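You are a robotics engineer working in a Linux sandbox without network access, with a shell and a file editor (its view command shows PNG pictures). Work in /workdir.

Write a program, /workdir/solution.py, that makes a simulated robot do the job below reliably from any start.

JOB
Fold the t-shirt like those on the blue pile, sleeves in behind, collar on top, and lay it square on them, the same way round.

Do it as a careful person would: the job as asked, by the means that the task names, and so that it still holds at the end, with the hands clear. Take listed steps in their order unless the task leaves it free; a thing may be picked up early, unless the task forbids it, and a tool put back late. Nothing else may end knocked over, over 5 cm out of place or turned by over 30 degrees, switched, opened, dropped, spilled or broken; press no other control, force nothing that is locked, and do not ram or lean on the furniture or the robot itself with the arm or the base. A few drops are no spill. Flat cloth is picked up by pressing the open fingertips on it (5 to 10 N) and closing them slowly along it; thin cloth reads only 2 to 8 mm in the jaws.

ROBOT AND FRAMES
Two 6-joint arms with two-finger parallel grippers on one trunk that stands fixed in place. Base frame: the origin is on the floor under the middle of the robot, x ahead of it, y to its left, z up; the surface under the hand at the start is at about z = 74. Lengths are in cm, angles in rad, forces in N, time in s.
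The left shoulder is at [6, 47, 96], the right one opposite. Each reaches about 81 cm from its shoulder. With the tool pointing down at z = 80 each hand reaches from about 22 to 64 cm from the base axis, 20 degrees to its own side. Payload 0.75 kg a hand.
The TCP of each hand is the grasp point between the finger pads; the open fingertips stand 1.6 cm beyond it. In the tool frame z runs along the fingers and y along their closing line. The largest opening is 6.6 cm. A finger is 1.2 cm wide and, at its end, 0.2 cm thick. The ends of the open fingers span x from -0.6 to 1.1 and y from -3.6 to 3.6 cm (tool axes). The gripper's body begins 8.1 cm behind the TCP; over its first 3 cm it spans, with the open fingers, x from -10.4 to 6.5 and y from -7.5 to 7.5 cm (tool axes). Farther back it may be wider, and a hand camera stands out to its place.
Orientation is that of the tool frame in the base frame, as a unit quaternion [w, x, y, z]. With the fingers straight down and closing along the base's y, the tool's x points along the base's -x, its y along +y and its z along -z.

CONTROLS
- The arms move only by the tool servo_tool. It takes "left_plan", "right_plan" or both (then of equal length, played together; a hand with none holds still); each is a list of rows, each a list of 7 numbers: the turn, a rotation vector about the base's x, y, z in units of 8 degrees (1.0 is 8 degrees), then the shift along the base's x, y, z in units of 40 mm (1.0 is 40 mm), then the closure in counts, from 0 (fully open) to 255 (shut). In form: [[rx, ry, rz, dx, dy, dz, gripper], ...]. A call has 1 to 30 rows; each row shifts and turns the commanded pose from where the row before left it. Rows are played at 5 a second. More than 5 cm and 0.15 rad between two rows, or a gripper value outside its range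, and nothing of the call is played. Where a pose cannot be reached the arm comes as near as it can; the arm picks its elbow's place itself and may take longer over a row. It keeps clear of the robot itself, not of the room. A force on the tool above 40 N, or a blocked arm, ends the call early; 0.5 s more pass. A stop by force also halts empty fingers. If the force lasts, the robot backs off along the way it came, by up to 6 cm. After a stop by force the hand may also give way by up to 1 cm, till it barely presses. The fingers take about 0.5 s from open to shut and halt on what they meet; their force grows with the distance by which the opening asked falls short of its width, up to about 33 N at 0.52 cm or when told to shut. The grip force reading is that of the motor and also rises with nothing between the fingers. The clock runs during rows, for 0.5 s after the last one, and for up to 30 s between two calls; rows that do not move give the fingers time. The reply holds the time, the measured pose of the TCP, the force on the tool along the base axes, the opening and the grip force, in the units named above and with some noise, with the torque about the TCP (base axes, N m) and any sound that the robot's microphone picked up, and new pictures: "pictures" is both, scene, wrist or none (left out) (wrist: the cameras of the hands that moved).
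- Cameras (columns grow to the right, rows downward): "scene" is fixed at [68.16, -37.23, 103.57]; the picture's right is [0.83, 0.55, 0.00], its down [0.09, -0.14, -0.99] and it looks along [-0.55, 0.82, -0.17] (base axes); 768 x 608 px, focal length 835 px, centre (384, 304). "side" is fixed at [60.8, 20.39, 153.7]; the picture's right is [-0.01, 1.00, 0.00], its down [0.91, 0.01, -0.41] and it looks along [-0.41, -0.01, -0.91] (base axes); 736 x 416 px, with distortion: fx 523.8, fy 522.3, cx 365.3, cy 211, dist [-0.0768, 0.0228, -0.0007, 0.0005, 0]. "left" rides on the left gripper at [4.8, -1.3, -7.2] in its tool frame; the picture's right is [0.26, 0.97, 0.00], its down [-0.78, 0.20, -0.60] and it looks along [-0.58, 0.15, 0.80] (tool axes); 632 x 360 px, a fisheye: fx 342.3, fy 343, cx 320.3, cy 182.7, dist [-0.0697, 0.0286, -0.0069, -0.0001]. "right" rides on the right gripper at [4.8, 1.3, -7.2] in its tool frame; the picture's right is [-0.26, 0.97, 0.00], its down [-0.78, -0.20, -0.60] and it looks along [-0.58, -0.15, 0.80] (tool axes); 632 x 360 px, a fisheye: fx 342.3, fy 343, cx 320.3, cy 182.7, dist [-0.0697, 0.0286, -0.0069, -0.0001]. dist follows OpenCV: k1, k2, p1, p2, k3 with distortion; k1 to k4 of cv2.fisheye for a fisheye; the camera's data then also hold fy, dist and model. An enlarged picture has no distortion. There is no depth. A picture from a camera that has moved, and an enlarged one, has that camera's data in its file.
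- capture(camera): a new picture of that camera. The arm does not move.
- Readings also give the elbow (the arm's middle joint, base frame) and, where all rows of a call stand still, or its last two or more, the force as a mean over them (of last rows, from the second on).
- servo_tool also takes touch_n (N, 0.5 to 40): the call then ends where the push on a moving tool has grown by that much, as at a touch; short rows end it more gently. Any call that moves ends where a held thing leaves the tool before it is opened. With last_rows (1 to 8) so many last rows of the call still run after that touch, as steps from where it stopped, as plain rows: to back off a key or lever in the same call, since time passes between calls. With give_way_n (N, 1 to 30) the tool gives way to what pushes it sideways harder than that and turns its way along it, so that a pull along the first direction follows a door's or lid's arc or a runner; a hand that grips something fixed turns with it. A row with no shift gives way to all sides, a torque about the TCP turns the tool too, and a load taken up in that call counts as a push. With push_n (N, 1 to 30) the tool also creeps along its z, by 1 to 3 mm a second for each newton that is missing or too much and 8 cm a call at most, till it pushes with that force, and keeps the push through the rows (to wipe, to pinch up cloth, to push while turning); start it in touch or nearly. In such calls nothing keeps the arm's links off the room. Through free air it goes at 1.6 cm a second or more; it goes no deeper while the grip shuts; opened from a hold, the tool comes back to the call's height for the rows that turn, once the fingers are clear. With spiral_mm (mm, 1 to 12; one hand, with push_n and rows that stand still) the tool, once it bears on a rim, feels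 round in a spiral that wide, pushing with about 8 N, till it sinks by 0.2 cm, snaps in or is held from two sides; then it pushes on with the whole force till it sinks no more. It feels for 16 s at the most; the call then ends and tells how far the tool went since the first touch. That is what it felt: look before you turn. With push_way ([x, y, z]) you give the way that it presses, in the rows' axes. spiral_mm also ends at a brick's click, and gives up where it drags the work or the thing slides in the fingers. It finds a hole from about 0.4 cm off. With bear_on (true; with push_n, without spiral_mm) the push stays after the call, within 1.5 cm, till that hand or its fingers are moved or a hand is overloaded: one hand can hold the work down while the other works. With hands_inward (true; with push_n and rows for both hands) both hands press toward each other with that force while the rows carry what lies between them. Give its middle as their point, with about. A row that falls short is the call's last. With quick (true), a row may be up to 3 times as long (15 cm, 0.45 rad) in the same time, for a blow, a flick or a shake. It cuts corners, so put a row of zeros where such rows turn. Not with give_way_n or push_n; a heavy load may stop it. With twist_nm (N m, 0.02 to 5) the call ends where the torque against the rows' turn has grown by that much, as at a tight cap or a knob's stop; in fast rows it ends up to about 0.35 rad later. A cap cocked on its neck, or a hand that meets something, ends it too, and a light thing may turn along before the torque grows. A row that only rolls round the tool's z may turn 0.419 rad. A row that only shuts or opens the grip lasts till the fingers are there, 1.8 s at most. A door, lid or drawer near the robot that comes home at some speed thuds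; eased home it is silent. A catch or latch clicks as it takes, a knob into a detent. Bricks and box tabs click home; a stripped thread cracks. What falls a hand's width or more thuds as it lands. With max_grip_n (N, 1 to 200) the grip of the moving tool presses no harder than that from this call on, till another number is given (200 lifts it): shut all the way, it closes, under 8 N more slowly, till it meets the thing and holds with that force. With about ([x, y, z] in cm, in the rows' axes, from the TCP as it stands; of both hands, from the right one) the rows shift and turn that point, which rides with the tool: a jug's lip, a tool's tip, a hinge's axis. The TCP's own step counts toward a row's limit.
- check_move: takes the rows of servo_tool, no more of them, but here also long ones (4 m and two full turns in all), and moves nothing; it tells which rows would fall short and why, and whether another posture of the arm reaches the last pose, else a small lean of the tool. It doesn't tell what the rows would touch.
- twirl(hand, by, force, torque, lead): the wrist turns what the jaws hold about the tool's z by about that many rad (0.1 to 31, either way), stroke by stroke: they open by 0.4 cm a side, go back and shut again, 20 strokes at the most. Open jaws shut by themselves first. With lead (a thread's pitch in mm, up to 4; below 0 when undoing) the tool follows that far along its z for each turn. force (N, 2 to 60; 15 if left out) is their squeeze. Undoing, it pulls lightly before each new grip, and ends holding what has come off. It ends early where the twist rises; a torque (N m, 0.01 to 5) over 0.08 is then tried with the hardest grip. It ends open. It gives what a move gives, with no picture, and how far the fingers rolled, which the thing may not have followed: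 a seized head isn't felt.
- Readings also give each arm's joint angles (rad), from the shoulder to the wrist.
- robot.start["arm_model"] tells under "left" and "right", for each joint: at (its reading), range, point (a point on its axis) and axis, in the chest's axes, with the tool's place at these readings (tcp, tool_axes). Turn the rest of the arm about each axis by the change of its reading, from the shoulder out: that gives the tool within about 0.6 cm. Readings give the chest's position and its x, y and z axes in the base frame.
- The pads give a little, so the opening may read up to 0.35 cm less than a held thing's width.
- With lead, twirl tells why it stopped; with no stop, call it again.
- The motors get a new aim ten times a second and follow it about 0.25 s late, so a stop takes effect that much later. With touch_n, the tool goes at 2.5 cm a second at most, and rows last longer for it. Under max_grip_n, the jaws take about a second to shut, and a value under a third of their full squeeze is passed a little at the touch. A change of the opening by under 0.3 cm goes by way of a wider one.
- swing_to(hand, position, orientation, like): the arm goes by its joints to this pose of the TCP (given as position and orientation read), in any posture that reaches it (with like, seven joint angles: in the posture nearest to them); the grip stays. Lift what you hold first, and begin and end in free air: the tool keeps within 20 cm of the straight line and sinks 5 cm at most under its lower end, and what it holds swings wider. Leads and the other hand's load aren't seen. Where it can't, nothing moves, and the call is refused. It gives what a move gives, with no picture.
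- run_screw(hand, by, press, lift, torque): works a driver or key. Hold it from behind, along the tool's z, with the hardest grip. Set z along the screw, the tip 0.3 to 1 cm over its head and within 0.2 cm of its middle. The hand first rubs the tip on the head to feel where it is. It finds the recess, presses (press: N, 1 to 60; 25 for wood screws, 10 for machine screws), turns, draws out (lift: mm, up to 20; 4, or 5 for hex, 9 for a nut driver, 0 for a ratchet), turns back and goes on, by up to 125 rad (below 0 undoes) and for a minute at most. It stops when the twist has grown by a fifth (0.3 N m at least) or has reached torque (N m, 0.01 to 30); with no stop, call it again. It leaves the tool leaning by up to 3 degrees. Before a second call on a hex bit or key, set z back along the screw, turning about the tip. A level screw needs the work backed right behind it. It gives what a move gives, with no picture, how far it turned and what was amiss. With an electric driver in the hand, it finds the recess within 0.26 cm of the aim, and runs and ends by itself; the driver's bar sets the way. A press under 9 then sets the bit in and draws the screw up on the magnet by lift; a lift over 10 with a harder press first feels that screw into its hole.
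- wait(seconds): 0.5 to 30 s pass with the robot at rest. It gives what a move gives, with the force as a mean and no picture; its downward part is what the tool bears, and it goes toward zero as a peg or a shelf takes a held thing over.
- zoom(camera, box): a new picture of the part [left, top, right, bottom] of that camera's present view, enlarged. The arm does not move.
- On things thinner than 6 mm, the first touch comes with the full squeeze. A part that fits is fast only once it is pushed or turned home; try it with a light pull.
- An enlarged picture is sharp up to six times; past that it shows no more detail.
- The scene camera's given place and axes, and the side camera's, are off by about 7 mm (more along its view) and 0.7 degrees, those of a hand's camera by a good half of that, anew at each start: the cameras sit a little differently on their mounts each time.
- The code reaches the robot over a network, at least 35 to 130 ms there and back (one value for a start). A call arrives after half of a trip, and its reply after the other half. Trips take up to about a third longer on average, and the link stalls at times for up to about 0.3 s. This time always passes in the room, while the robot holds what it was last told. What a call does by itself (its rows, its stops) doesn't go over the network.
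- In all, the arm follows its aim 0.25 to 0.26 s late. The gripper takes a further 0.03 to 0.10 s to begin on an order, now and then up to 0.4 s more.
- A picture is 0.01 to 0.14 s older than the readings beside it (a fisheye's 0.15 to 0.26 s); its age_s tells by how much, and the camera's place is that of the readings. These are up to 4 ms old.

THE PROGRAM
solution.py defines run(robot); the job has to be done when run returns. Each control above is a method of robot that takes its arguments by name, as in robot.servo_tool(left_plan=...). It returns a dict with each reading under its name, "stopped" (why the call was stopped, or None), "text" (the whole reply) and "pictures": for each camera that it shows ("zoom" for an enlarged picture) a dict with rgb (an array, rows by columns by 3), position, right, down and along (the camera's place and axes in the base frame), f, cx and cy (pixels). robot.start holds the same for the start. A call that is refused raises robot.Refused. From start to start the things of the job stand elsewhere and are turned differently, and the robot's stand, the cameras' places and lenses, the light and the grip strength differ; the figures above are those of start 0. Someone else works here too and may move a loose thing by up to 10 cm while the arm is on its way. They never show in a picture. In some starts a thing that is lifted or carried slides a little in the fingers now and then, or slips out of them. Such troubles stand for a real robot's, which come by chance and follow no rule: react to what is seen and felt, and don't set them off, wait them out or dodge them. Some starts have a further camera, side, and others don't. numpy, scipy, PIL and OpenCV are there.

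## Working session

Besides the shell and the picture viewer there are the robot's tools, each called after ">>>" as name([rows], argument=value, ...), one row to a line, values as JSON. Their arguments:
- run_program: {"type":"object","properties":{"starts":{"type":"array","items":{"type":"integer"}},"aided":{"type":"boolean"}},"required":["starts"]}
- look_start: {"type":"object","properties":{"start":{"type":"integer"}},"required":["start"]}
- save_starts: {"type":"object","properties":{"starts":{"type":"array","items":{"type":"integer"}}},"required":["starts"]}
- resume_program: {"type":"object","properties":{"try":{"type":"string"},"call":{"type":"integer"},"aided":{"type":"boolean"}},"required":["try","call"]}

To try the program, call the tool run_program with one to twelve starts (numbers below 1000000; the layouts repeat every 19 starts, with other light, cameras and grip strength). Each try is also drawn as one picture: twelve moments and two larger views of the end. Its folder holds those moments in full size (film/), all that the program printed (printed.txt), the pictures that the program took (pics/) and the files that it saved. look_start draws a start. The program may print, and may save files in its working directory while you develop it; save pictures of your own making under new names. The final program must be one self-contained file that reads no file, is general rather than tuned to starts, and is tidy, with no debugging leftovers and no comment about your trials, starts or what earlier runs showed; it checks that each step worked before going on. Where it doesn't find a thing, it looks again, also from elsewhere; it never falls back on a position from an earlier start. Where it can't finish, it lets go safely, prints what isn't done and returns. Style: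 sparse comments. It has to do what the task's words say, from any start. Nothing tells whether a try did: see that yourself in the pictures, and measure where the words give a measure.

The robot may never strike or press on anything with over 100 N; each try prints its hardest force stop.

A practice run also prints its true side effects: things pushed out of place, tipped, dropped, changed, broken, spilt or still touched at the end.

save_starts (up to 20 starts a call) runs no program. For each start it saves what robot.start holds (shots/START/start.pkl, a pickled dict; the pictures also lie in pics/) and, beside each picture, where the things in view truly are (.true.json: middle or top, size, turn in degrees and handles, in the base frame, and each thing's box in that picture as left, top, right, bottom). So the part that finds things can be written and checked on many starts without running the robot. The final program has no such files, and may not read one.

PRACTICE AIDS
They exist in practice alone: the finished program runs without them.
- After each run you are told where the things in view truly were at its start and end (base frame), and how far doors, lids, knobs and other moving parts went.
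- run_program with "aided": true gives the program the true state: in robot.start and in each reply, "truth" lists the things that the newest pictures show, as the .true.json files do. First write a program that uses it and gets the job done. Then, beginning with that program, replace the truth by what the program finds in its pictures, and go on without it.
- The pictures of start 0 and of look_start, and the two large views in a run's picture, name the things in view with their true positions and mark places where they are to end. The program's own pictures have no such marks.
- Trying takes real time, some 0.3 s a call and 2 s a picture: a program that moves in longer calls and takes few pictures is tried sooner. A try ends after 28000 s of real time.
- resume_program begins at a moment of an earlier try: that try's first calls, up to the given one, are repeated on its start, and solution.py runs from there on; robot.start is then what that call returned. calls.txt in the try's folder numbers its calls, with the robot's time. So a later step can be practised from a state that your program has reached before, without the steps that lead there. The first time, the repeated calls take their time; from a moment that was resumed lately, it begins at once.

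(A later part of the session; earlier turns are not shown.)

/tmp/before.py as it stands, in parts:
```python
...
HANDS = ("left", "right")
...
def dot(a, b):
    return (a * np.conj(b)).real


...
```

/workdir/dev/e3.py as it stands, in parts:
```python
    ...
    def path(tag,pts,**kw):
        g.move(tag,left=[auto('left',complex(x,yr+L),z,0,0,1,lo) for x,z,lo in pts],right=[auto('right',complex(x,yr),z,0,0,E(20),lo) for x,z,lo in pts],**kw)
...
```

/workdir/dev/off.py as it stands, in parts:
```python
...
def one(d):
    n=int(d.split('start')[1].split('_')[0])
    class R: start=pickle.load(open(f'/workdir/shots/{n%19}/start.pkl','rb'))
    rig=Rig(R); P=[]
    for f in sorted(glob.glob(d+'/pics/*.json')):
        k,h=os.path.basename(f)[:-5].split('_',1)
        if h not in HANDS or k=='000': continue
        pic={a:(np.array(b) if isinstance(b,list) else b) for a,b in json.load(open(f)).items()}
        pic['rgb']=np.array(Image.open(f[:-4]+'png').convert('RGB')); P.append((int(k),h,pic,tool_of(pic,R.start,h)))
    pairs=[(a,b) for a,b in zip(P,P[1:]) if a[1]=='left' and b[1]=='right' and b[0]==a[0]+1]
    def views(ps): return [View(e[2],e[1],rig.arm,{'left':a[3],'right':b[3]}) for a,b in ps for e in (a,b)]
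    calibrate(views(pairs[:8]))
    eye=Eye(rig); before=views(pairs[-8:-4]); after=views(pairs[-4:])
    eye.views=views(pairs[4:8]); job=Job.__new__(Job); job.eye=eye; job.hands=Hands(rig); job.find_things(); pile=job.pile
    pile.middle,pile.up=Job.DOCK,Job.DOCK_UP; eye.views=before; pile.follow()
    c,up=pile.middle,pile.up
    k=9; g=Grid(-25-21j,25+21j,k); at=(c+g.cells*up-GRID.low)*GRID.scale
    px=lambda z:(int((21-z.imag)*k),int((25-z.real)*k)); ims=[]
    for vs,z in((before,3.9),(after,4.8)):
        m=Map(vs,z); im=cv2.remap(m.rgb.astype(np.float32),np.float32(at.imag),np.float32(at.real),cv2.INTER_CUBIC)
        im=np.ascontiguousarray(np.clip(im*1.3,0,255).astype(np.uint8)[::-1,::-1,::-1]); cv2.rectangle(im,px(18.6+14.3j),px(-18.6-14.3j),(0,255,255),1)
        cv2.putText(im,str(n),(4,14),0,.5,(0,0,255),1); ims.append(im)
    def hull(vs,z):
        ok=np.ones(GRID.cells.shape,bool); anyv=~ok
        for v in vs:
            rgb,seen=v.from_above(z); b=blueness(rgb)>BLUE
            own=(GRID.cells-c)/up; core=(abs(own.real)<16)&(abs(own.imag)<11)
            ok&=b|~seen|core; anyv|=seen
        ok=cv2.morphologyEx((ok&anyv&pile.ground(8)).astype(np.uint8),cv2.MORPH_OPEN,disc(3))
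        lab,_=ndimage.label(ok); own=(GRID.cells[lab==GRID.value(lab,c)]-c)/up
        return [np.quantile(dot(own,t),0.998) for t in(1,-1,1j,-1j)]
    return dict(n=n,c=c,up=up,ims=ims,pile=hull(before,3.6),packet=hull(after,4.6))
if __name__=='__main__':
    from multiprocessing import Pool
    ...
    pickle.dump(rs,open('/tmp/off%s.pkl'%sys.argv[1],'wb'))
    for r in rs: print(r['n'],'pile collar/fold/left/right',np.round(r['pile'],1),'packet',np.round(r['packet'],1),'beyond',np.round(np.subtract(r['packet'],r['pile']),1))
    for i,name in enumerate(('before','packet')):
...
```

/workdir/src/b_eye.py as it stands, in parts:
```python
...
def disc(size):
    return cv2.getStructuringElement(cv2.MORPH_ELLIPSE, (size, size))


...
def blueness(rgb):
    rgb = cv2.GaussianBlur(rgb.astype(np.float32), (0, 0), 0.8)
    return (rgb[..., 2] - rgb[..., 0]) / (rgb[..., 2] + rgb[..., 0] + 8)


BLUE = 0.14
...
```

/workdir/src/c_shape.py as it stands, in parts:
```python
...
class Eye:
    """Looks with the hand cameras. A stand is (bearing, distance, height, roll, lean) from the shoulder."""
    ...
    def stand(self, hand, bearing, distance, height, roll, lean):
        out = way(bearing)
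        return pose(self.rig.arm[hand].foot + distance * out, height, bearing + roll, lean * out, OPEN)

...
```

View /tmp/before.png

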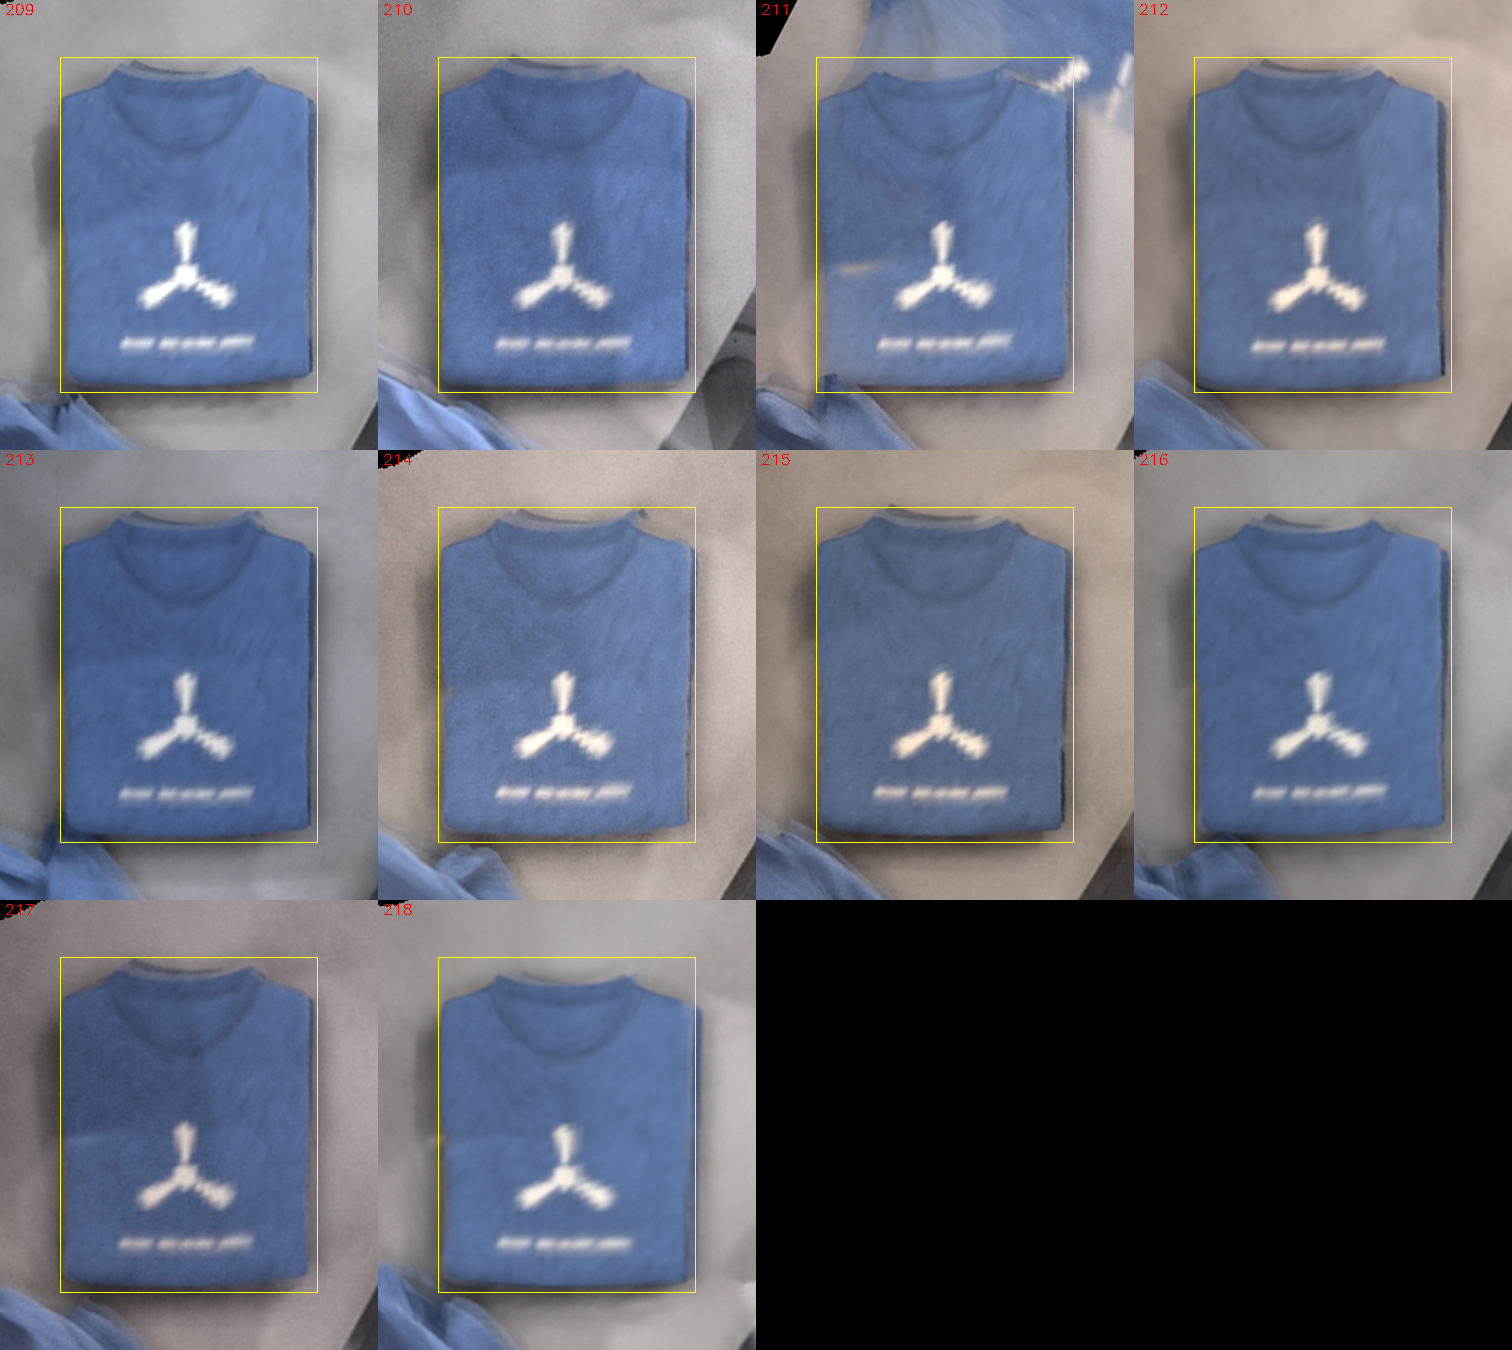

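```bash
cd /workdir && python - <<'EOF'
import sys; sys.path.insert(0,'dev'); from sub import sub
sub('dev/off.py',"""    pairs=[(a,b) for a,b in zip(P,P[1:]) if a[1]=='left' and b[1]=='right' and b[0]==a[0]+1]
""","""    eye=Eye(rig); stands=[[eye.stand(h,*(s+np.array([4,-3,0,0,0])*k)) for h,s in zip(HANDS,p)] for p in eye.TOUR+eye.SURVEY for k in range(3)]
    pairs=[(a,b) for a,b in zip(P,P[1:]) if a[1]=='left' and b[1]=='right' and any(max(np.linalg.norm(e[3][:3]-q[:3]) for e,q in zip((a,b),s))<3 for s in stands)]
""")
sub('dev/off.py',"""    return dict(n=n,c=c,up=up,ims=ims,pile=hull(before,3.6),packet=hull(after,4.6))
""","""    def outline(im):
        b=cv2.morphologyEx(ndimage.binary_fill_holes(blueness(im[::-1,::-1,::-1])>BLUE).astype(np.uint8),cv2.MORPH_OPEN,disc(5))
        lab,_=ndimage.label(b); return g.cells[lab==lab[len(lab)//2,lab.shape[1]//2]]
    own=outline(raw[1]); ext=[np.quantile(dot(own,t),0.9997) for t in(1,-1,1j,-1j)]
    fold=[-own.real[abs(own.imag-l)<.5].min() for l in(12,0,-12)]
    (_,_),(w,h),a=cv2.minAreaRect(np.float32(np.c_[own.real,own.imag])); a=(a+45)%90-45
    return dict(n=n,c=c,up=up,ims=ims,ext=ext,fold=fold,size=(max(w,h),min(w,h),a),packet=hull(after,4.6),own=own)
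""")
sub('dev/off.py',"cv2.rectangle(im,px(18.6+14.3j)","raw.append(im.copy()); cv2.rectangle(im,px(18.6+14.3j)")
sub('dev/off.py',"; ims=[]\n    for vs,z","; ims=[]; raw=[]\n    for vs,z")
sub('dev/off.py',"""print(r['n'],'pile collar/fold/left/right',np.round(r['pile'],1),'packet',np.round(r['packet'],1),'beyond',np.round(np.subtract(r['packet'],r['pile']),1))""",
 """print(r['n'],'beyond collar/fold/left/right %5.1f %5.1f %5.1f %5.1f'%tuple(np.subtract(r['ext'],[18.6,18.6,14.3,14.3])),' fold L/M/R %.1f %.1f %.1f'%tuple(r['fold']),' size %.1f x %.1f turn %4.1f'%r['size'],' hull',np.round(r['packet'],1))""")
EOF
python dev/off.py 22; python dev/final.py 22 | grep laid | sed 's/ own.*//'; python dev/off.py 23;  python dev/final.py 23 | grep laid | sed 's/ own.*//'; python dev/off.py 26; cat dev/stat.py
```

```text
/workdir/runs/022_start176 ERR Trouble('no shirt is to be seen')
171 beyond collar/fold/left/right  -0.2   0.7   1.4   0.4  fold L/M/R 19.2 19.0 19.3  size 38.3 x 30.1 turn  1.8  hull [17.5 18.8 15.5 14.4]
172 beyond collar/fold/left/right   0.2   1.2   1.1  -0.5  fold L/M/R 17.9 18.3 19.1  size 39.0 x 29.5 turn -0.5  hull [18.1 18.7 15.2 13.6]
174 beyond collar/fold/left/right  -0.8   1.5   1.1   0.8  fold L/M/R 18.8 18.9 20.1  size 38.3 x 30.7 turn  0.0  hull [17.1 19.5 15.2 14.8]
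175 beyond collar/fold/left/right   0.7  -0.6   1.0   1.4  fold L/M/R 18.2 18.0 17.7  size 37.7 x 30.9 turn  1.9  hull [18.3 17.8 15.2 15.4]
177 beyond collar/fold/left/right  -1.7   1.1   1.4  -0.3  fold L/M/R 18.4 19.1 19.6  size 36.8 x 29.8 turn -0.7  hull [16.2 18.5 15.5 13.7]
179 beyond collar/fold/left/right  -0.5   1.1   1.7   0.3  fold L/M/R 18.3 19.3 19.2  size 38.2 x 30.4 turn  0.8  hull [17.  19.2 15.9 14.4]
181 beyond collar/fold/left/right   0.1   0.1   2.0   0.0  fold L/M/R 17.3 18.2 18.0  size 37.8 x 30.7 turn  0.5  hull [17.8 18.2 16.  14. ]
184 beyond collar/fold/left/right  -0.8   1.2   2.1   0.4  fold L/M/R 17.9 18.7 19.8  size 38.1 x 30.6 turn  2.2  hull [16.5 19.2 16.1 14.4]
186 beyond collar/fold/left/right   0.6  -0.3   2.7   0.3  fold L/M/R 17.4 18.2 18.6  size 38.3 x 31.2 turn  1.7  hull [18.2 18.1 16.5 14.2]
187 beyond collar/fold/left/right  -0.4   1.0   1.6   0.3  fold L/M/R 18.6 18.6 19.8  size 38.2 x 30.6 turn  0.0  hull [17.3 18.6 15.7 14.3]
189 beyond collar/fold/left/right  -0.7   1.1   1.8   0.6  fold L/M/R 18.1 18.6 19.9  size 38.2 x 31.1 turn  0.0  hull [17.1 18.9 15.8 14.7]
 171 laid (14.8,14.4) (-19.2,13.3) (-18.7,-14.9) (16.3,-13.6) neck (16.9,0.2) z0.2 top 3.5
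 172 laid (15.7,14.4) (-16.9,14.6) (-18.3,-13.7) (16.8,-12.5) neck (17.6,-0.1) z0.2 top 4.1
 174 laid (14.7,13.9) (-17.7,14.5) (-20.0,-14.8) (15.5,-13.1) neck (16.2,0.5) z0.2 top 4.1
 175 laid (15.3,14.6) (-17.0,13.3) (-17.2,-15.4) (17.3,-13.2) neck (17.7,0.2) z0.2 top 3.5
 177 laid (13.2,15.0) (-18.4,13.4) (-18.7,-14.0) (14.3,-13.4) neck (15.0,0.8) z0.2 top 3.2
 179 laid (13.6,15.5) (-18.4,13.8) (-19.2,-13.8) (16.1,-12.3) neck (16.0,-0.3) z0.2 top 3.8
 181 laid (14.9,16.1) (-17.3,13.9) (-17.7,-14.8) (15.8,-13.2) neck (17.3,0.4) z0.2 top 3.4
 184 laid (13.4,14.6) (-16.5,15.4) (-20.2,-14.0) (15.2,-13.3) neck (15.2,-1.6) z0.2 top 3.6
 186 laid (14.7,15.3) (-17.5,13.0) (-18.6,-14.0) (17.3,-13.4) neck (17.4,0.2) z0.2 top 3.8
 187 laid (14.2,15.5) (-18.6,13.5) (-18.9,-14.6) (15.9,-13.3) neck (16.5,0.0) z0.2 top 3.9
 189 laid (15.3,14.3) (-17.4,15.0) (-18.6,-15.3) (15.1,-14.6) neck (16.6,-0.1) z0.2 top 4.1
/workdir/runs/023_start182 ERR Trouble('no shirt is to be seen')
/workdir/runs/023_start183 ERR Trouble('no shirt is to be seen')
/workdir/runs/023_start194 ERR Trouble('no shirt is to be seen')
173 beyond collar/fold/left/right  -0.6   0.1   1.9   0.5  fold L/M/R 17.4 18.4 18.6  size 37.0 x 31.3 turn -0.8  hull [17.3 18.3 15.4 14.6]
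176 beyond collar/fold/left/right  -0.3  -0.8   2.1   1.3  fold L/M/R 17.7 17.6 17.6  size 37.2 x 31.2 turn  2.5  hull [17.5 17.4 16.2 15.2]
178 beyond collar/fold/left/right  -2.3   6.4   1.1   1.7  fold L/M/R 17.4 25.0 25.0  size 41.8 x 31.2 turn  1.1  hull [15.9 26.  15.1 15.7]
180 beyond collar/fold/left/right   0.4  -0.5   2.1   0.8  fold L/M/R 17.4 18.1 18.0  size 37.4 x 31.7 turn  0.0  hull [18.1 17.9 16.1 14.4]
185 beyond collar/fold/left/right  -1.2   0.2   0.8   1.4  fold L/M/R 18.9 17.9 17.9  size 36.6 x 30.2 turn  1.5  hull [17.  18.3 14.8 15.4]
188 beyond collar/fold/left/right  -0.2  -0.3   1.5   0.5  fold L/M/R 17.9 18.2 18.3  size 37.4 x 30.5 turn  1.6  hull [17.6 18.1 15.6 14.6]
190 beyond collar/fold/left/right   1.7  -0.9   0.7   0.6  fold L/M/R 17.3 17.8 17.4  size 38.5 x 29.5 turn  4.1  hull [19.4 17.5 14.7 14.6]
195 beyond collar/fold/left/right   0.6  -1.0   0.3   0.9  fold L/M/R 16.9 17.6 16.6  size 36.9 x 29.8 turn  2.0  hull [18.1 17.1 13.8 14.9]
200 beyond collar/fold/left/right  -0.2   1.1   2.3   0.6  fold L/M/R 17.4 18.3 19.7  size 37.8 x 31.4 turn -3.2  hull [17.5 19.  16.1 14.7]
 173 laid (14.6,14.0) (-17.4,16.3) (-18.5,-14.5) (18.7,-10.8) neck (17.1,-2.7) z0.2 top 3.6
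 176 laid (14.7,16.3) (-17.9,12.9) (-17.4,-15.1) (15.2,-13.9) neck (16.5,-0.5) z0.2 top 4.6
 178 laid (11.0,12.2) (-28.4,5.9) (-27.5,-16.1) (14.3,-3.4) neck (9.0,-9.4) z1.3 top 5.1
 180 laid (16.5,14.4) (-16.0,13.1) (-17.8,-13.7) (18.5,-11.6) neck (18.6,-0.8) z0.2 top 4.3
 185 laid (16.6,13.9) (-18.4,13.0) (-17.5,-15.5) (14.8,-14.7) neck (16.5,0.9) z0.2 top 3.8
 188 laid (14.7,14.8) (-17.0,14.4) (-18.0,-15.0) (15.7,-13.9) neck (16.7,0.6) z0.2 top 4.2
 190 laid (15.3,13.0) (-17.0,11.7) (-17.5,-13.3) (17.2,-13.2) neck (18.5,-0.1) z0.2 top 4.3
 195 laid (14.1,14.9) (-15.8,12.9) (-16.6,-15.0) (18.4,-13.7) neck (17.9,-1.4) z0.2 top 4.1
 200 laid (16.5,13.4) (-17.5,14.3) (-19.0,-14.5) (14.3,-15.0) neck (16.0,-2.0) z0.2 top 4.4
209 beyond collar/fold/left/right  -1.0   2.2   1.3   0.7  fold L/M/R 18.8 19.3 20.9  size 39.1 x 30.2 turn  1.0  hull [16.7 20.1 15.4 14.7]
210 beyond collar/fold/left/right   0.6   0.5   1.1   1.5  fold L/M/R 19.2 18.7 18.9  size 39.3 x 30.7 turn  1.7  hull [18.5 18.5 15.1 15.4]
211 beyond collar/fold/left/right  -0.7   1.0   0.8   0.8  fold L/M/R 18.6 18.8 19.6  size 38.1 x 29.7 turn  1.3  hull [17.  19.1 14.7 14.9]
212 beyond collar/fold/left/right  -0.7  -0.0   0.5  -0.4  fold L/M/R 18.7 17.9 16.7  size 36.0 x 28.7 turn  2.6  hull [17.1 17.9 14.5 13.7]
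213 beyond collar/fold/left/right   0.7   0.1   1.5   0.3  fold L/M/R 18.8 18.0 17.8  size 38.3 x 30.3 turn  0.0  hull [18.5 18.1 15.4 14.3]
214 beyond collar/fold/left/right  -0.4  -0.5   1.9   0.1  fold L/M/R 16.9 17.7 17.4  size 37.2 x 29.4 turn  3.7  hull [17.4 17.6 15.4 14.2]
215 beyond collar/fold/left/right  -1.3   1.5   0.3  -0.2  fold L/M/R 19.1 19.2 20.1  size 37.9 x 28.7 turn  0.0  hull [16.5 19.1 14.3 13.9]
216 beyond collar/fold/left/right   0.4  -0.9   0.5   0.4  fold L/M/R 17.2 17.7 17.3  size 36.9 x 29.3 turn  1.1  hull [18.4 17.5 14.4 14.5]
217 beyond collar/fold/left/right  -1.6   1.7   0.8   0.4  fold L/M/R 18.2 19.1 20.4  size 38.0 x 29.7 turn  0.6  hull [16.3 19.7 14.9 14.3]
218 beyond collar/fold/left/right  -1.5   1.0   0.1   0.7  fold L/M/R 17.9 18.4 19.6  size 36.8 x 29.6 turn -0.5  hull [16.5 18.7 14.3 14.7]
import subprocess,sys,re,numpy as np
np.set_printoptions(precision=1,suppress=True,linewidth=200)
for R in sys.argv[1:]:
    L=[l for l in subprocess.getoutput('python dev/final.py '+R).split('\n') if ' end ' in l]
    A=np.array([[float(x) for p in re.findall(r'\(([-\d.]+),([-\d.]+)\)',l.split('own')[0]) for x in p] for l in L]); A=A[np.abs(A).max(1)<25]
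    print(R,len(A),A.mean(0),'sd',A.std(0))
```

```bash
cd /workdir && ls runs/026_start218; python - <<'EOF'
for n in (218,217):
    L=[l.split() for l in open(f'/workdir/runs/026_start{n}/calls.txt')]
    print(n,' '.join(f"{l[0]}:{l[1]}{'' if l[3]=='servo_tool' else 'c'}{' '.join(l[4:])}" for l in L[24:]))
EOF
grep -B6 -A2 'STOP.*orce' runs/022_*/out.txt runs/023_*/out.txt runs/021_*/out.txt | cut -c1-190 | head -60
```

```text
calls.txt
film
film.png
pics
printed.txt
solution.py
218 25:24.5 26:24.6c 27:26.0 28:26.1c 29:29.4 30:31.3 31:32.3 32:33.1 33:33.8 34:35.6 35:36.6 36:38.7 37:38.7c 38:40.1 39:40.2c 40:41.8 41:41.8c 42:44.0 43:45.5 44:46.5 45:48.3 46:52.3 47:53.7 48:54.9 49:57.4 50:57.5c 51:59.0 52:59.1c 53:60.7 54:60.8c 55:62.2 56:63.8 57:64.7 58:65.5 59:72.3 60:74.0 61:80.6 62:82.2 63:87.4 64:91.2 65:92.9 66:94.4 67:97.0 68:97.1c 69:97.2c 70:98.8 71:98.9c 72:99.0c 73:100.8 74:100.8c 75:100.9c 76:102.7 77:102.7c 78:102.8c 79:107.1 80:108.9 81:109.9 82:110.6 83:111.4 84:112.2 85:118.2 86:119.0 87:120.6 88:123.9 89:124.0c 90:125.4 91:125.4c 92:127.6 93:129.4 94:130.3 95:131.1 96:131.9 97:132.7 98:133.4 99:134.2 100:137.0 101:137.8 102:139.3 103:141.9 104:142.0c 105:143.6 106:143.8c 107:146.3 108:148.1 109:149.1 110:149.9 111:150.6 112:151.4 113:152.2 114:152.9 115:155.7 116:156.5 117:158.1 118:161.4 119:161.4c 120:162.8 121:162.9c 122:164.8 123:164.9c 124:165.0c 125:166.6 126:166.6c 127:166.7c 128:168.5 129:168.6c 130:168.6c 131:170.4 132:170.5c 133:170.6c 134:175.9 135:177.7 136:178.9 137:179.7 138:180.6 139:182.5 140:183.8 141:190.4 142:194.4 143:198.2 144:199.9 145:201.4 146:203.2 147:205.0 148:211.6 149:213.3 150:216.1 151:216.2c 152:216.2c 153:217.8 154:217.9c 155:217.9c 156:219.7 157:219.8c 158:219.9c 159:221.7 160:221.7c 161:221.8c 162:224.9 163:226.7 164:227.8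 165:228.8 166:229.6 167:230.3 168:231.1 169:231.8 170:238.2 171:239.0 172:240.6 173:244.8 174:244.9c 175:248.5 176:250.2 177:251.2 178:252.0 179:252.7 180:253.5 181:254.3 182:257.1 183:257.8 184:259.4 185:263.9 186:263.9c 187:267.7 188:269.4 189:270.4 190:271.2 191:272.0 192:272.7 193:275.5 194:276.3 195:277.8 196:282.4 197:282.4c
217 25:23.9 26:24.0c 27:25.4 28:25.5c 29:27.4 30:29.0 31:30.2 32:32.6 33:36.7 34:37.7 35:38.9 36:41.4 37:41.5c 38:42.9 39:42.9c 40:44.5 41:46.2 42:47.5 43:48.2 44:51.0 45:52.2 46:54.7 47:54.8c 48:56.2 49:56.2c 50:57.9 51:57.9c 52:61.4 53:63.2 54:64.5 55:65.3 56:66.0 57:67.8 58:69.6 59:76.4 60:78.0 61:83.3 62:87.1 63:88.3 64:89.9 65:92.5 66:92.6c 67:92.7c 68:94.3 69:94.4c 70:94.5c 71:96.3 72:96.3c 73:96.4c 74:98.2 75:98.3c 76:98.6c 77:102.7 78:104.5 79:105.5 80:106.3 81:107.1 82:107.9 83:108.7 84:109.5 85:113.5 86:114.2 87:115.8 88:119.3 89:119.4c 90:121.3 91:123.1 92:124.1 93:124.9 94:125.7 95:126.5 96:127.3 97:130.1 98:130.9 99:132.5 100:135.0 101:135.1c 102:136.4 103:136.5c 104:139.2 105:141.0 106:142.0 107:142.8 108:143.6 109:144.4 110:145.2 111:146.0 112:148.8 113:149.6 114:151.2 115:154.4 116:154.5c 117:155.9 118:156.0c 119:158.6 120:160.3 121:161.3 122:162.1 123:162.9 124:163.7 125:164.6 126:165.4 127:166.2 128:167.0 129:167.8 130:170.6 131:171.3 132:172.9 133:176.3 134:176.3c 135:177.8 136:177.8c 137:180.4 138:182.2 139:183.2 140:183.9 141:184.7 142:185.5 143:186.3 144:187.1 145:189.9 146:190.7 147:192.3 148:195.7 149:195.8c 150:197.2 151:197.2c 152:199.0 153:199.1c 154:199.2c 155:200.8 156:200.8c 157:200.9c 158:202.8 159:202.8c 160:202.9c 161:204.8 162:204.9c 163:205.0c 164:210.1 165:211.9 166:213.2 167:214.0 168:215.8 169:217.1 170:223.5 171:227.4 172:231.7 173:232.9 174:234.8 175:236.8 176:238.6 177:245.2 178:246.9 179:250.0 180:250.1c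 181:250.2c 182:251.8 183:251.9c 184:252.0c 185:253.8 186:253.9c 187:254.0c 188:255.8 189:255.8c 190:255.9c 191:258.4 192:260.2 193:261.2 194:262.0 195:262.8 196:263.6 197:264.4 198:265.2 199:265.9 200:268.7 201:269.5 202:271.2 203:273.7 204:273.8c 205:275.2 206:275.3c 207:277.9 208:279.7 209:280.7 210:281.5 211:282.3 212:283.1 213:283.9 214:284.7 215:285.5 216:289.4 217:290.2 218:291.9 219:296.0 220:296.1c 221:297.5 222:297.5c
runs/022_start189/out.txt-99 slide.stroke.stroke.glide.glide.feel_table.settle t=113/1312 r p=[ 36.9 -58.3   1.3] yaw=93 ln=17 err=[-0.5  0.7  0.9] F=[-3.  2.  2.] op=6.59
runs/022_start189/out.txt-100 slide.stroke.stroke.glide.glide.feel_table t=114/1312 r p=[ 36.9 -58.4   1.1] yaw=93 ln=17 err=[-0.5  0.6  1. ] F=[-2.  1.  2.] op=6.59
runs/022_start189/out.txt-101 slide.stroke.stroke.glide.glide.feel_table t=115/1313 r p=[ 37.  -58.4   0.9] yaw=93 ln=17 err=[-0.5  0.6  1. ] F=[-1.  1.  2.] op=6.59
runs/022_start189/out.txt-102 slide.stroke.stroke.glide.glide.feel_table t=115/1314 r p=[ 37.  -58.5   0.7] yaw=93 ln=17 err=[-0.4  0.5  1. ] F=[-0.  2.  2.] op=6.59
runs/022_start189/out.txt-103 slide.stroke.stroke.glide.glide.feel_table t=116/1315 r p=[ 37.  -58.5   0.5] yaw=93 ln=17 err=[-0.4  0.5  1.1] F=[-4.  2.  7.] op=6.57
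runs/022_start189/out.txt-104 slide.stroke.stroke.glide.glide t=121/1325 r p=[ 30.8 -28.8   1.4] yaw=34 ln=8 err=[-0.3 -0.1  1. ] F=[ 2.  2. -2.] op=6.59
runs/022_start189/out.txt:   STOP stopped in row 23 (right hand): the force on the tool passed its limit at 40 N (the readings are from after the stop); the commanded pose is now the measure
runs/022_start189/out.txt-   TROUBLE slide.stroke.stroke.glide.glide._t ('a move was stopped: stopped in row 23 (right hand): the force on the tool passed its limit at 40 N (the readings are
runs/022_start189/out.txt-GLIDE r25-34 floor 0.2/-0.2(7N) gap 1.0! F3
--
runs/021_start135/out.txt-   seen slide.find.follow.follow.top_shirt (49.1-26.6j) ang -41.5 score 0.96
runs/021_start135/out.txt-PLAN 12/-53 miss (-1.6-1.8j) 2 shear 0.9/2
runs/021_start135/out.txt-110 slide.stroke.stroke.glide.glide.feel_table.approach t=127/1079 r p=[ 60.9 -50.4  24. ] yaw=-32 ln=5 err=[-0.5 -0.3 -0. ] F=[-10.  -0.  -4.] op=6.6
runs/021_start135/out.txt-111 slide.stroke.stroke.glide.glide.feel_table.approach t=129/1081 r p=[ 64.6 -50.2   3.8] yaw=-36 ln=5 err=[-0.6 -0.3  0.3] F=[-7. -0.  1.] op=6.6
runs/021_start135/out.txt-112 slide.stroke.stroke.glide.glide.feel_table.settle t=130/1082 r p=[ 65.2 -49.8   0.9] yaw=-36 ln=5 err=[-0.7 -0.2  0.2] F=[-11.  -0.   2.] op=6.6
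runs/021_start135/out.txt-113 slide.stroke.stroke.glide.glide.feel_table t=131/1083 r p=[ 65.2 -49.8   0.5] yaw=-37 ln=5 err=[-0.7 -0.3 -0.2] F=[-12.   0.   2.] op=6.6
runs/021_start135/out.txt:   STOP stopped in row 1 (right hand): the force on the tool passed its limit at 40 N (the readings are from after the stop); the commanded pose is now the measured
runs/021_start135/out.txt-114 slide.stroke.stroke.glide.glide.feel_table t=132/1084 r p=[ 65.2 -49.8   0.1] yaw=-37 ln=5 err=[-0.7 -0.3 -0.4] F=[8. 1. 6.] op=6.6
runs/021_start135/out.txt-115 slide.stroke.stroke.glide.glide t=135/1093 r p=[ 51.3 -44.5  -0.2] yaw=-54 ln=12 err=[-0.4 -1.  -0.6] F=[ 8. -2.  1.] op=6.6
```

View /workdir/runs/026_start218/film.png

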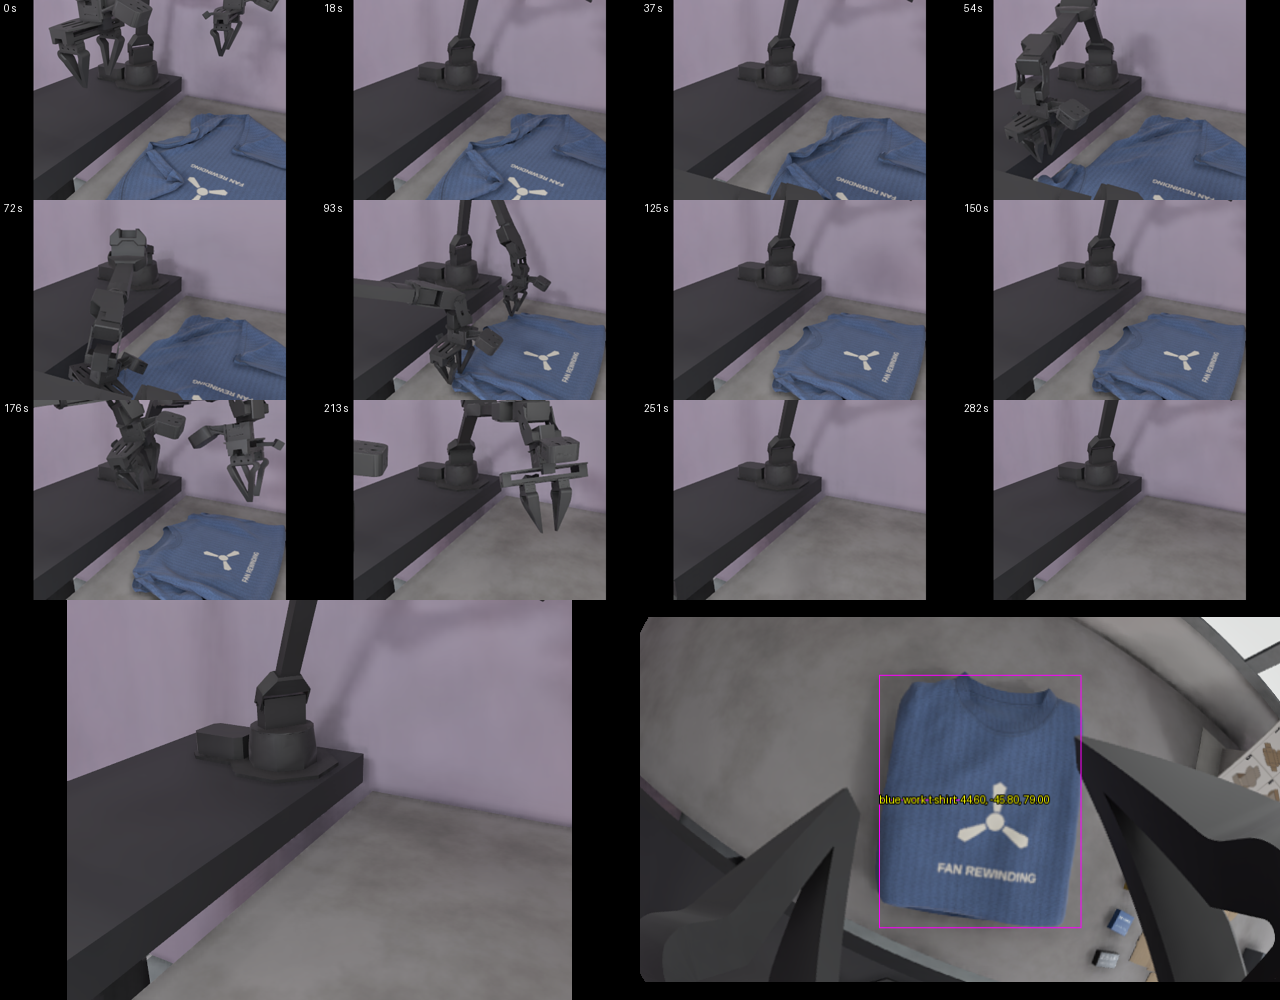

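View /workdir/runs/026_start217/film.png

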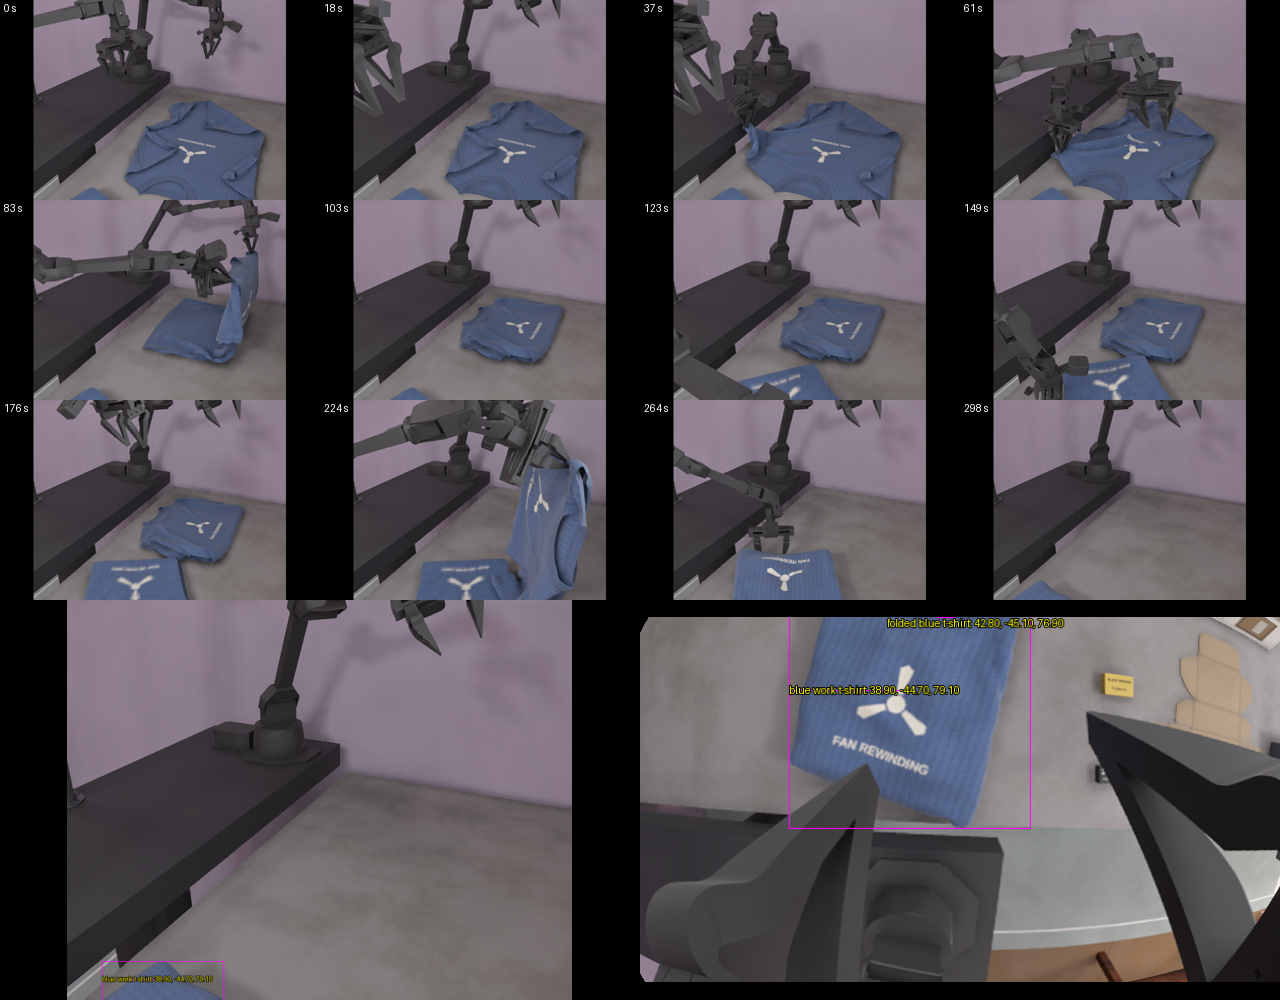

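>>> run_program(starts=[219,220,221,222,223,224,225,226,227])

```text
start 219: the program ran to its end; ended at 326 s after 242 calls; force stops 1, the hardest at 40 N; side effects: none; picture: runs/027_start219/film.png
truly, at the start (base frame, cm): blue work t-shirt middle [44.3, 10.8, 74.7], its own corners (two of the hem, then the upper outer ends) [[43.9, 21.5, 76.7], [25.1, 37.2, 74.2], [38.8, 1.1, 77.1], [58.4, -7.3, 76.2]], the middle of its top edge [43.9, -19.3, 74.2], 67% lying open; folded blue t-shirt middle [40.2, -42.9, 76.9], turned -90.0 degrees; folded blue t-shirt middle [40.7, -43.7, 74.9], turned -93.0 degrees
truly, at the end (base frame, cm): blue work t-shirt middle [37.3, -44.1, 79.0], its own corners (two of the hem, then the upper outer ends) [[53.7, -36.2, 78.1], [46.4, -43.3, 79.0], [40.2, -40.7, 78.0], [41.9, -45.3, 79.5]], the middle of its top edge [56.2, -45.1, 78.1], 30% lying open; folded blue t-shirt middle [40.4, -43.3, 76.9], turned -93.0 degrees
truly, parts that move: mailer left inner wall turns from 90 (shut) to 0 (open) degrees: -0 at the start, -0 to -0 on the way, -0 at the end; mailer left wall top turns from 90 (shut) to 0 (open) degrees: -0 at the start, -0 to -0 on the way, -0 at the end; mailer left outer wall turns from 90 (shut) to 0 (open) degrees: -0 at the start, -0 to -0 on the way, -0 at the end; mailer left front ear turns from 90 (shut) to 0 (open) degrees: -0 at the start, -0 to -0 on the way, -0 at the end; mailer left lid wing turns from 90 (shut) to 0 (open) degrees: 0 at the start, 0 to 0 on the way, 0 at the end; mailer lid turns from 90 (shut) to 0 (open) degrees: -0 at the start, -0 to -0 on the way, -0 at the end; mailer tuck flap turns from 90 (shut) to 0 (open) degrees: -0 at the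 start, -0 to -0 on the way, -0 at the end

start 220: the program ran to its end; ended at 244 s after 183 calls; force stops 0; side effects: none; picture: runs/027_start220/film.png
truly, at the start (base frame, cm): blue work t-shirt middle [44.8, 13.6, 74.7], its own corners (two of the hem, then the upper outer ends) [[45.3, 24.3, 76.7], [27.7, 41.4, 74.2], [38.6, 4.4, 77.1], [57.6, -5.5, 76.2]], the middle of its top edge [42.2, -16.3, 74.2], 68% lying open; folded blue t-shirt middle [46.3, -41.8, 76.9], turned -89.0 degrees
truly, at the end (base frame, cm): blue work t-shirt middle [43.7, -43.1, 79.0], its own corners (two of the hem, then the upper outer ends) [[50.8, -34.1, 78.7], [56.5, -46.3, 78.1], [47.9, -39.2, 78.0], [48.9, -43.7, 79.4]], the middle of its top edge [61.7, -41.1, 78.1], 30% lying open; folded blue t-shirt middle [46.2, -43.0, 76.9], turned -84.0 degrees
truly, parts that move: mailer left inner wall turns from 90 (shut) to 0 (open) degrees: -0 at the start, -0 to -0 on the way, -0 at the end; mailer left wall top turns from 90 (shut) to 0 (open) degrees: -0 at the start, -0 to -0 on the way, -0 at the end; mailer left outer wall turns from 90 (shut) to 0 (open) degrees: -0 at the start, -0 to -0 on the way, -0 at the end; mailer left front ear turns from 90 (shut) to 0 (open) degrees: -0 at the start, -0 to -0 on the way, -0 at the end

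start 221: the program ran to its end; ended at 247 s after 178 calls; force stops 0; side effects: none; picture: runs/027_start221/film.png
truly, at the start (base frame, cm): blue work t-shirt middle [47.5, 13.4, 74.7], its own corners (two of the hem, then the upper outer ends) [[49.2, 24.0, 76.7], [33.7, 43.1, 74.2], [40.2, 5.0, 77.1], [57.9, -7.0, 76.2]], the middle of its top edge [41.3, -16.0, 74.2], 68% lying open
truly, at the end (base frame, cm): blue work t-shirt middle [44.4, -47.5, 79.1], its own corners (two of the hem, then the upper outer ends) [[55.8, -38.1, 78.8], [57.6, -49.1, 78.1], [45.8, -45.6, 78.0], [44.1, -42.4, 80.2]], the middle of its top edge [62.9, -47.8, 78.1], 29% lying open; folded blue t-shirt middle [45.1, -47.1, 76.9], turned -88.0 degrees
truly, parts that move: mailer left inner wall turns from 90 (shut) to 0 (open) degrees: -0 at the start, -0 to -0 on the way, -0 at the end; mailer left wall top turns from 90 (shut) to 0 (open) degrees: -0 at the start, -0 to -0 on the way, -0 at the end; mailer left outer wall turns from 90 (shut) to 0 (open) degrees: -0 at the start, -0 to -0 on the way, -0 at the end; mailer left front ear turns from 90 (shut) to 0 (open) degrees: -0 at the start, -0 to -0 on the way, -0 at the end; mailer back wall turns from 90 (shut) to 0 (open) degrees: -0 at the start, -0 to -0 on the way, -0 at the end

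start 222: the program ran to its end; ended at 257 s after 184 calls; force stops 0; side effects: none; picture: runs/027_start222/film.png
truly, at the start (base frame, cm): blue work t-shirt middle [45.2, 13.7, 74.7], its own corners (two of the hem, then the upper outer ends) [[44.3, 24.4, 76.7], [24.6, 39.0, 74.2], [40.3, 3.8, 77.1], [60.4, -3.5, 76.2]], the middle of its top edge [46.6, -16.3, 74.2], 67% lying open
truly, at the end (base frame, cm): blue work t-shirt middle [43.0, -44.2, 79.0], its own corners (two of the hem, then the upper outer ends) [[57.6, -33.5, 78.1], [51.5, -44.5, 79.1], [45.4, -40.4, 78.0], [49.3, -43.1, 80.1]], the middle of its top edge [61.3, -43.4, 78.1], 30% lying open; folded blue t-shirt middle [45.0, -44.4, 76.9], turned -86.0 degrees
truly, parts that move: mailer left inner wall turns from 90 (shut) to 0 (open) degrees: -0 at the start, -0 to -0 on the way, -0 at the end; mailer left wall top turns from 90 (shut) to 0 (open) degrees: -0 at the start, -0 to -0 on the way, -0 at the end; mailer left outer wall turns from 90 (shut) to 0 (open) degrees: -0 at the start, -0 to -0 on the way, -0 at the end; mailer left front ear turns from 90 (shut) to 0 (open) degrees: -0 at the start, -0 to -0 on the way, -0 at the end

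start 223: the program ran to its end; ended at 254 s after 183 calls; force stops 0; side effects: none; picture: runs/027_start223/film.png
truly, at the start (base frame, cm): blue work t-shirt middle [49.1, 14.0, 74.7], its own corners (two of the hem, then the upper outer ends) [[50.0, 24.7, 76.7], [33.2, 42.6, 74.2], [42.4, 5.1, 77.1], [60.9, -5.7, 76.2]], the middle of its top edge [45.0, -15.8, 74.2], 67% lying open
truly, at the end (base frame, cm): blue work t-shirt middle [42.6, -47.4, 78.9], its own corners (two of the hem, then the upper outer ends) [[54.0, -44.5, 78.1], [54.2, -51.2, 78.6], [47.4, -44.1, 78.0], [48.8, -50.9, 78.6]], the middle of its top edge [61.3, -46.6, 78.1], 31% lying open; folded blue t-shirt middle [44.6, -46.4, 76.9], turned -89.0 degrees
truly, parts that move: mailer left inner wall turns from 90 (shut) to 0 (open) degrees: -0 at the start, -0 to -0 on the way, -0 at the end; mailer left wall top turns from 90 (shut) to 0 (open) degrees: -0 at the start, -0 to -0 on the way, -0 at the end; mailer left outer wall turns from 90 (shut) to 0 (open) degrees: -0 at the start, -0 to -0 on the way, -0 at the end; mailer left back ear turns from 90 (shut) to 0 (open) degrees: 0 at the start, 0 to 0 on the way, 0 at the end; mailer left front ear turns from 90 (shut) to 0 (open) degrees: -0 at the start, -0 to -0 on the way, -0 at the end

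start 224: the program ran to its end; ended at 239 s after 171 calls; force stops 0; side effects: none; picture: runs/027_start224/film.png
truly, at the start (base frame, cm): blue work t-shirt middle [47.8, 13.0, 74.7], its own corners (two of the hem, then the upper outer ends) [[46.4, 23.6, 76.7], [25.9, 37.2, 74.2], [43.4, 2.8, 77.1], [63.8, -3.5, 76.2]], the middle of its top edge [50.6, -16.9, 74.2], 67% lying open
truly, at the end (base frame, cm): blue work t-shirt middle [41.1, -47.9, 79.0], its own corners (two of the hem, then the upper outer ends) [[54.2, -37.9, 78.1], [50.2, -46.1, 78.7], [42.1, -43.9, 78.0], [48.5, -47.7, 79.5]], the middle of its top edge [60.2, -45.2, 78.1], 31% lying open
truly, parts that move: mailer left inner wall turns from 90 (shut) to 0 (open) degrees: -0 at the start, -0 to -0 on the way, -0 at the end; mailer left front ear turns from 90 (shut) to 0 (open) degrees: -0 at the start, -0 to -0 on the way, -0 at the end; mailer back wall turns from 90 (shut) to 0 (open) degrees: -0 at the start, -0 to -0 on the way, -0 at the end; mailer left outer wall turns from 90 (shut) to 0 (open) degrees: -0 at the start, -0 to -0 on the way, -0 at the end

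start 225: the program ran to its end; ended at 243 s after 174 calls; force stops 0; side effects: none; picture: runs/027_start225/film.png
truly, at the start (base frame, cm): blue work t-shirt middle [46.4, 13.5, 74.7], its own corners (two of the hem, then the upper outer ends) [[45.2, 24.2, 76.7], [25.1, 38.3, 74.2], [41.7, 3.5, 77.1], [62.0, -3.3, 76.2]], the middle of its top edge [48.5, -16.4, 74.2], 68% lying open
truly, at the end (base frame, cm): blue work t-shirt middle [48.1, -44.7, 79.0], its own corners (two of the hem, then the upper outer ends) [[61.1, -35.8, 78.1], [58.6, -43.5, 78.0], [50.7, -39.8, 78.0], [53.8, -43.9, 80.1]], the middle of its top edge [66.8, -41.6, 78.1], 31% lying open
truly, parts that move: mailer left inner wall turns from 90 (shut) to 0 (open) degrees: -0 at the start, -0 to -0 on the way, -0 at the end; mailer left wall top turns from 90 (shut) to 0 (open) degrees: -0 at the start, -0 to -0 on the way, -0 at the end; mailer left outer wall turns from 90 (shut) to 0 (open) degrees: -0 at the start, -0 to -0 on the way, -0 at the end; mailer left front ear turns from 90 (shut) to 0 (open) degrees: -0 at the start, -0 to -0 on the way, -0 at the end

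start 226: the program ran to its end; ended at 213 s after 151 calls; force stops 0; side effects: none; picture: runs/027_start226/film.png
truly, at the start (base frame, cm): blue work t-shirt middle [47.7, 14.4, 74.7], its own corners (two of the hem, then the upper outer ends) [[49.4, 25.0, 76.7], [33.9, 44.1, 74.2], [40.4, 6.0, 77.1], [58.1, -6.0, 76.2]], the middle of its top edge [41.5, -15.0, 74.2], 67% lying open
truly, at the end (base frame, cm): blue work t-shirt middle [41.6, -47.9, 79.0], its own corners (two of the hem, then the upper outer ends) [[52.4, -39.5, 78.1], [52.7, -46.8, 79.2], [44.4, -44.2, 78.0], [45.3, -49.0, 78.9]], the middle of its top edge [60.2, -42.2, 78.1], 32% lying open; folded blue t-shirt middle [42.7, -47.2, 76.9], turned -74.0 degrees
truly, parts that move: mailer left inner wall turns from 90 (shut) to 0 (open) degrees: -0 at the start, -0 to -0 on the way, -0 at the end; mailer left wall top turns from 90 (shut) to 0 (open) degrees: -0 at the start, -0 to -0 on the way, -0 at the end; mailer left outer wall turns from 90 (shut) to 0 (open) degrees: -0 at the start, -0 to -0 on the way, -0 at the end; mailer left back ear turns from 90 (shut) to 0 (open) degrees: 0 at the start, 0 to 0 on the way, 0 at the end; mailer left front ear turns from 90 (shut) to 0 (open) degrees: -0 at the start, -0 to -0 on the way, -0 at the end

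start 227: the program ran to its end; ended at 233 s after 171 calls; force stops 1, the hardest at 40 N; side effects: none; picture: runs/027_start227/film.png
truly, at the start (base frame, cm): blue work t-shirt middle [47.7, 16.0, 74.7], its own corners (two of the hem, then the upper outer ends) [[47.0, 26.7, 76.7], [27.5, 41.7, 74.2], [42.6, 6.2, 77.1], [62.6, -1.5, 76.2]], the middle of its top edge [48.5, -14.0, 74.2], 67% lying open
truly, at the end (base frame, cm): blue work t-shirt middle [38.9, -41.3, 78.8], its own corners (two of the hem, then the upper outer ends) [[49.9, -32.2, 78.5], [49.4, -44.9, 78.6], [42.6, -38.9, 78.0], [41.9, -41.5, 79.5]], the middle of its top edge [58.4, -40.2, 78.1], 32% lying open
truly, parts that move: mailer left inner wall turns from 90 (shut) to 0 (open) degrees: -0 at the start, -0 to -0 on the way, -0 at the end; mailer left wall top turns from 90 (shut) to 0 (open) degrees: -0 at the start, -0 to -0 on the way, -0 at the end; mailer left outer wall turns from 90 (shut) to 0 (open) degrees: -0 at the start, -0 to -0 on the way, -0 at the end; mailer left front ear turns from 90 (shut) to 0 (open) degrees: -0 at the start, -0 to -0 on the way, -0 at the end; mailer front wall turns from 90 (shut) to 0 (open) degrees: 0 at the start, 0 to 0 on the way, 0 at the end; mailer left lid wing turns from 90 (shut) to 0 (open) degrees: 0 at the start, 0 to 0 on the way, 0 at the end; mailer left back ear turns from 90 (shut) to 0 (open) degrees: 0 at the start, 0 to 0 on the way, 0 at the end
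```

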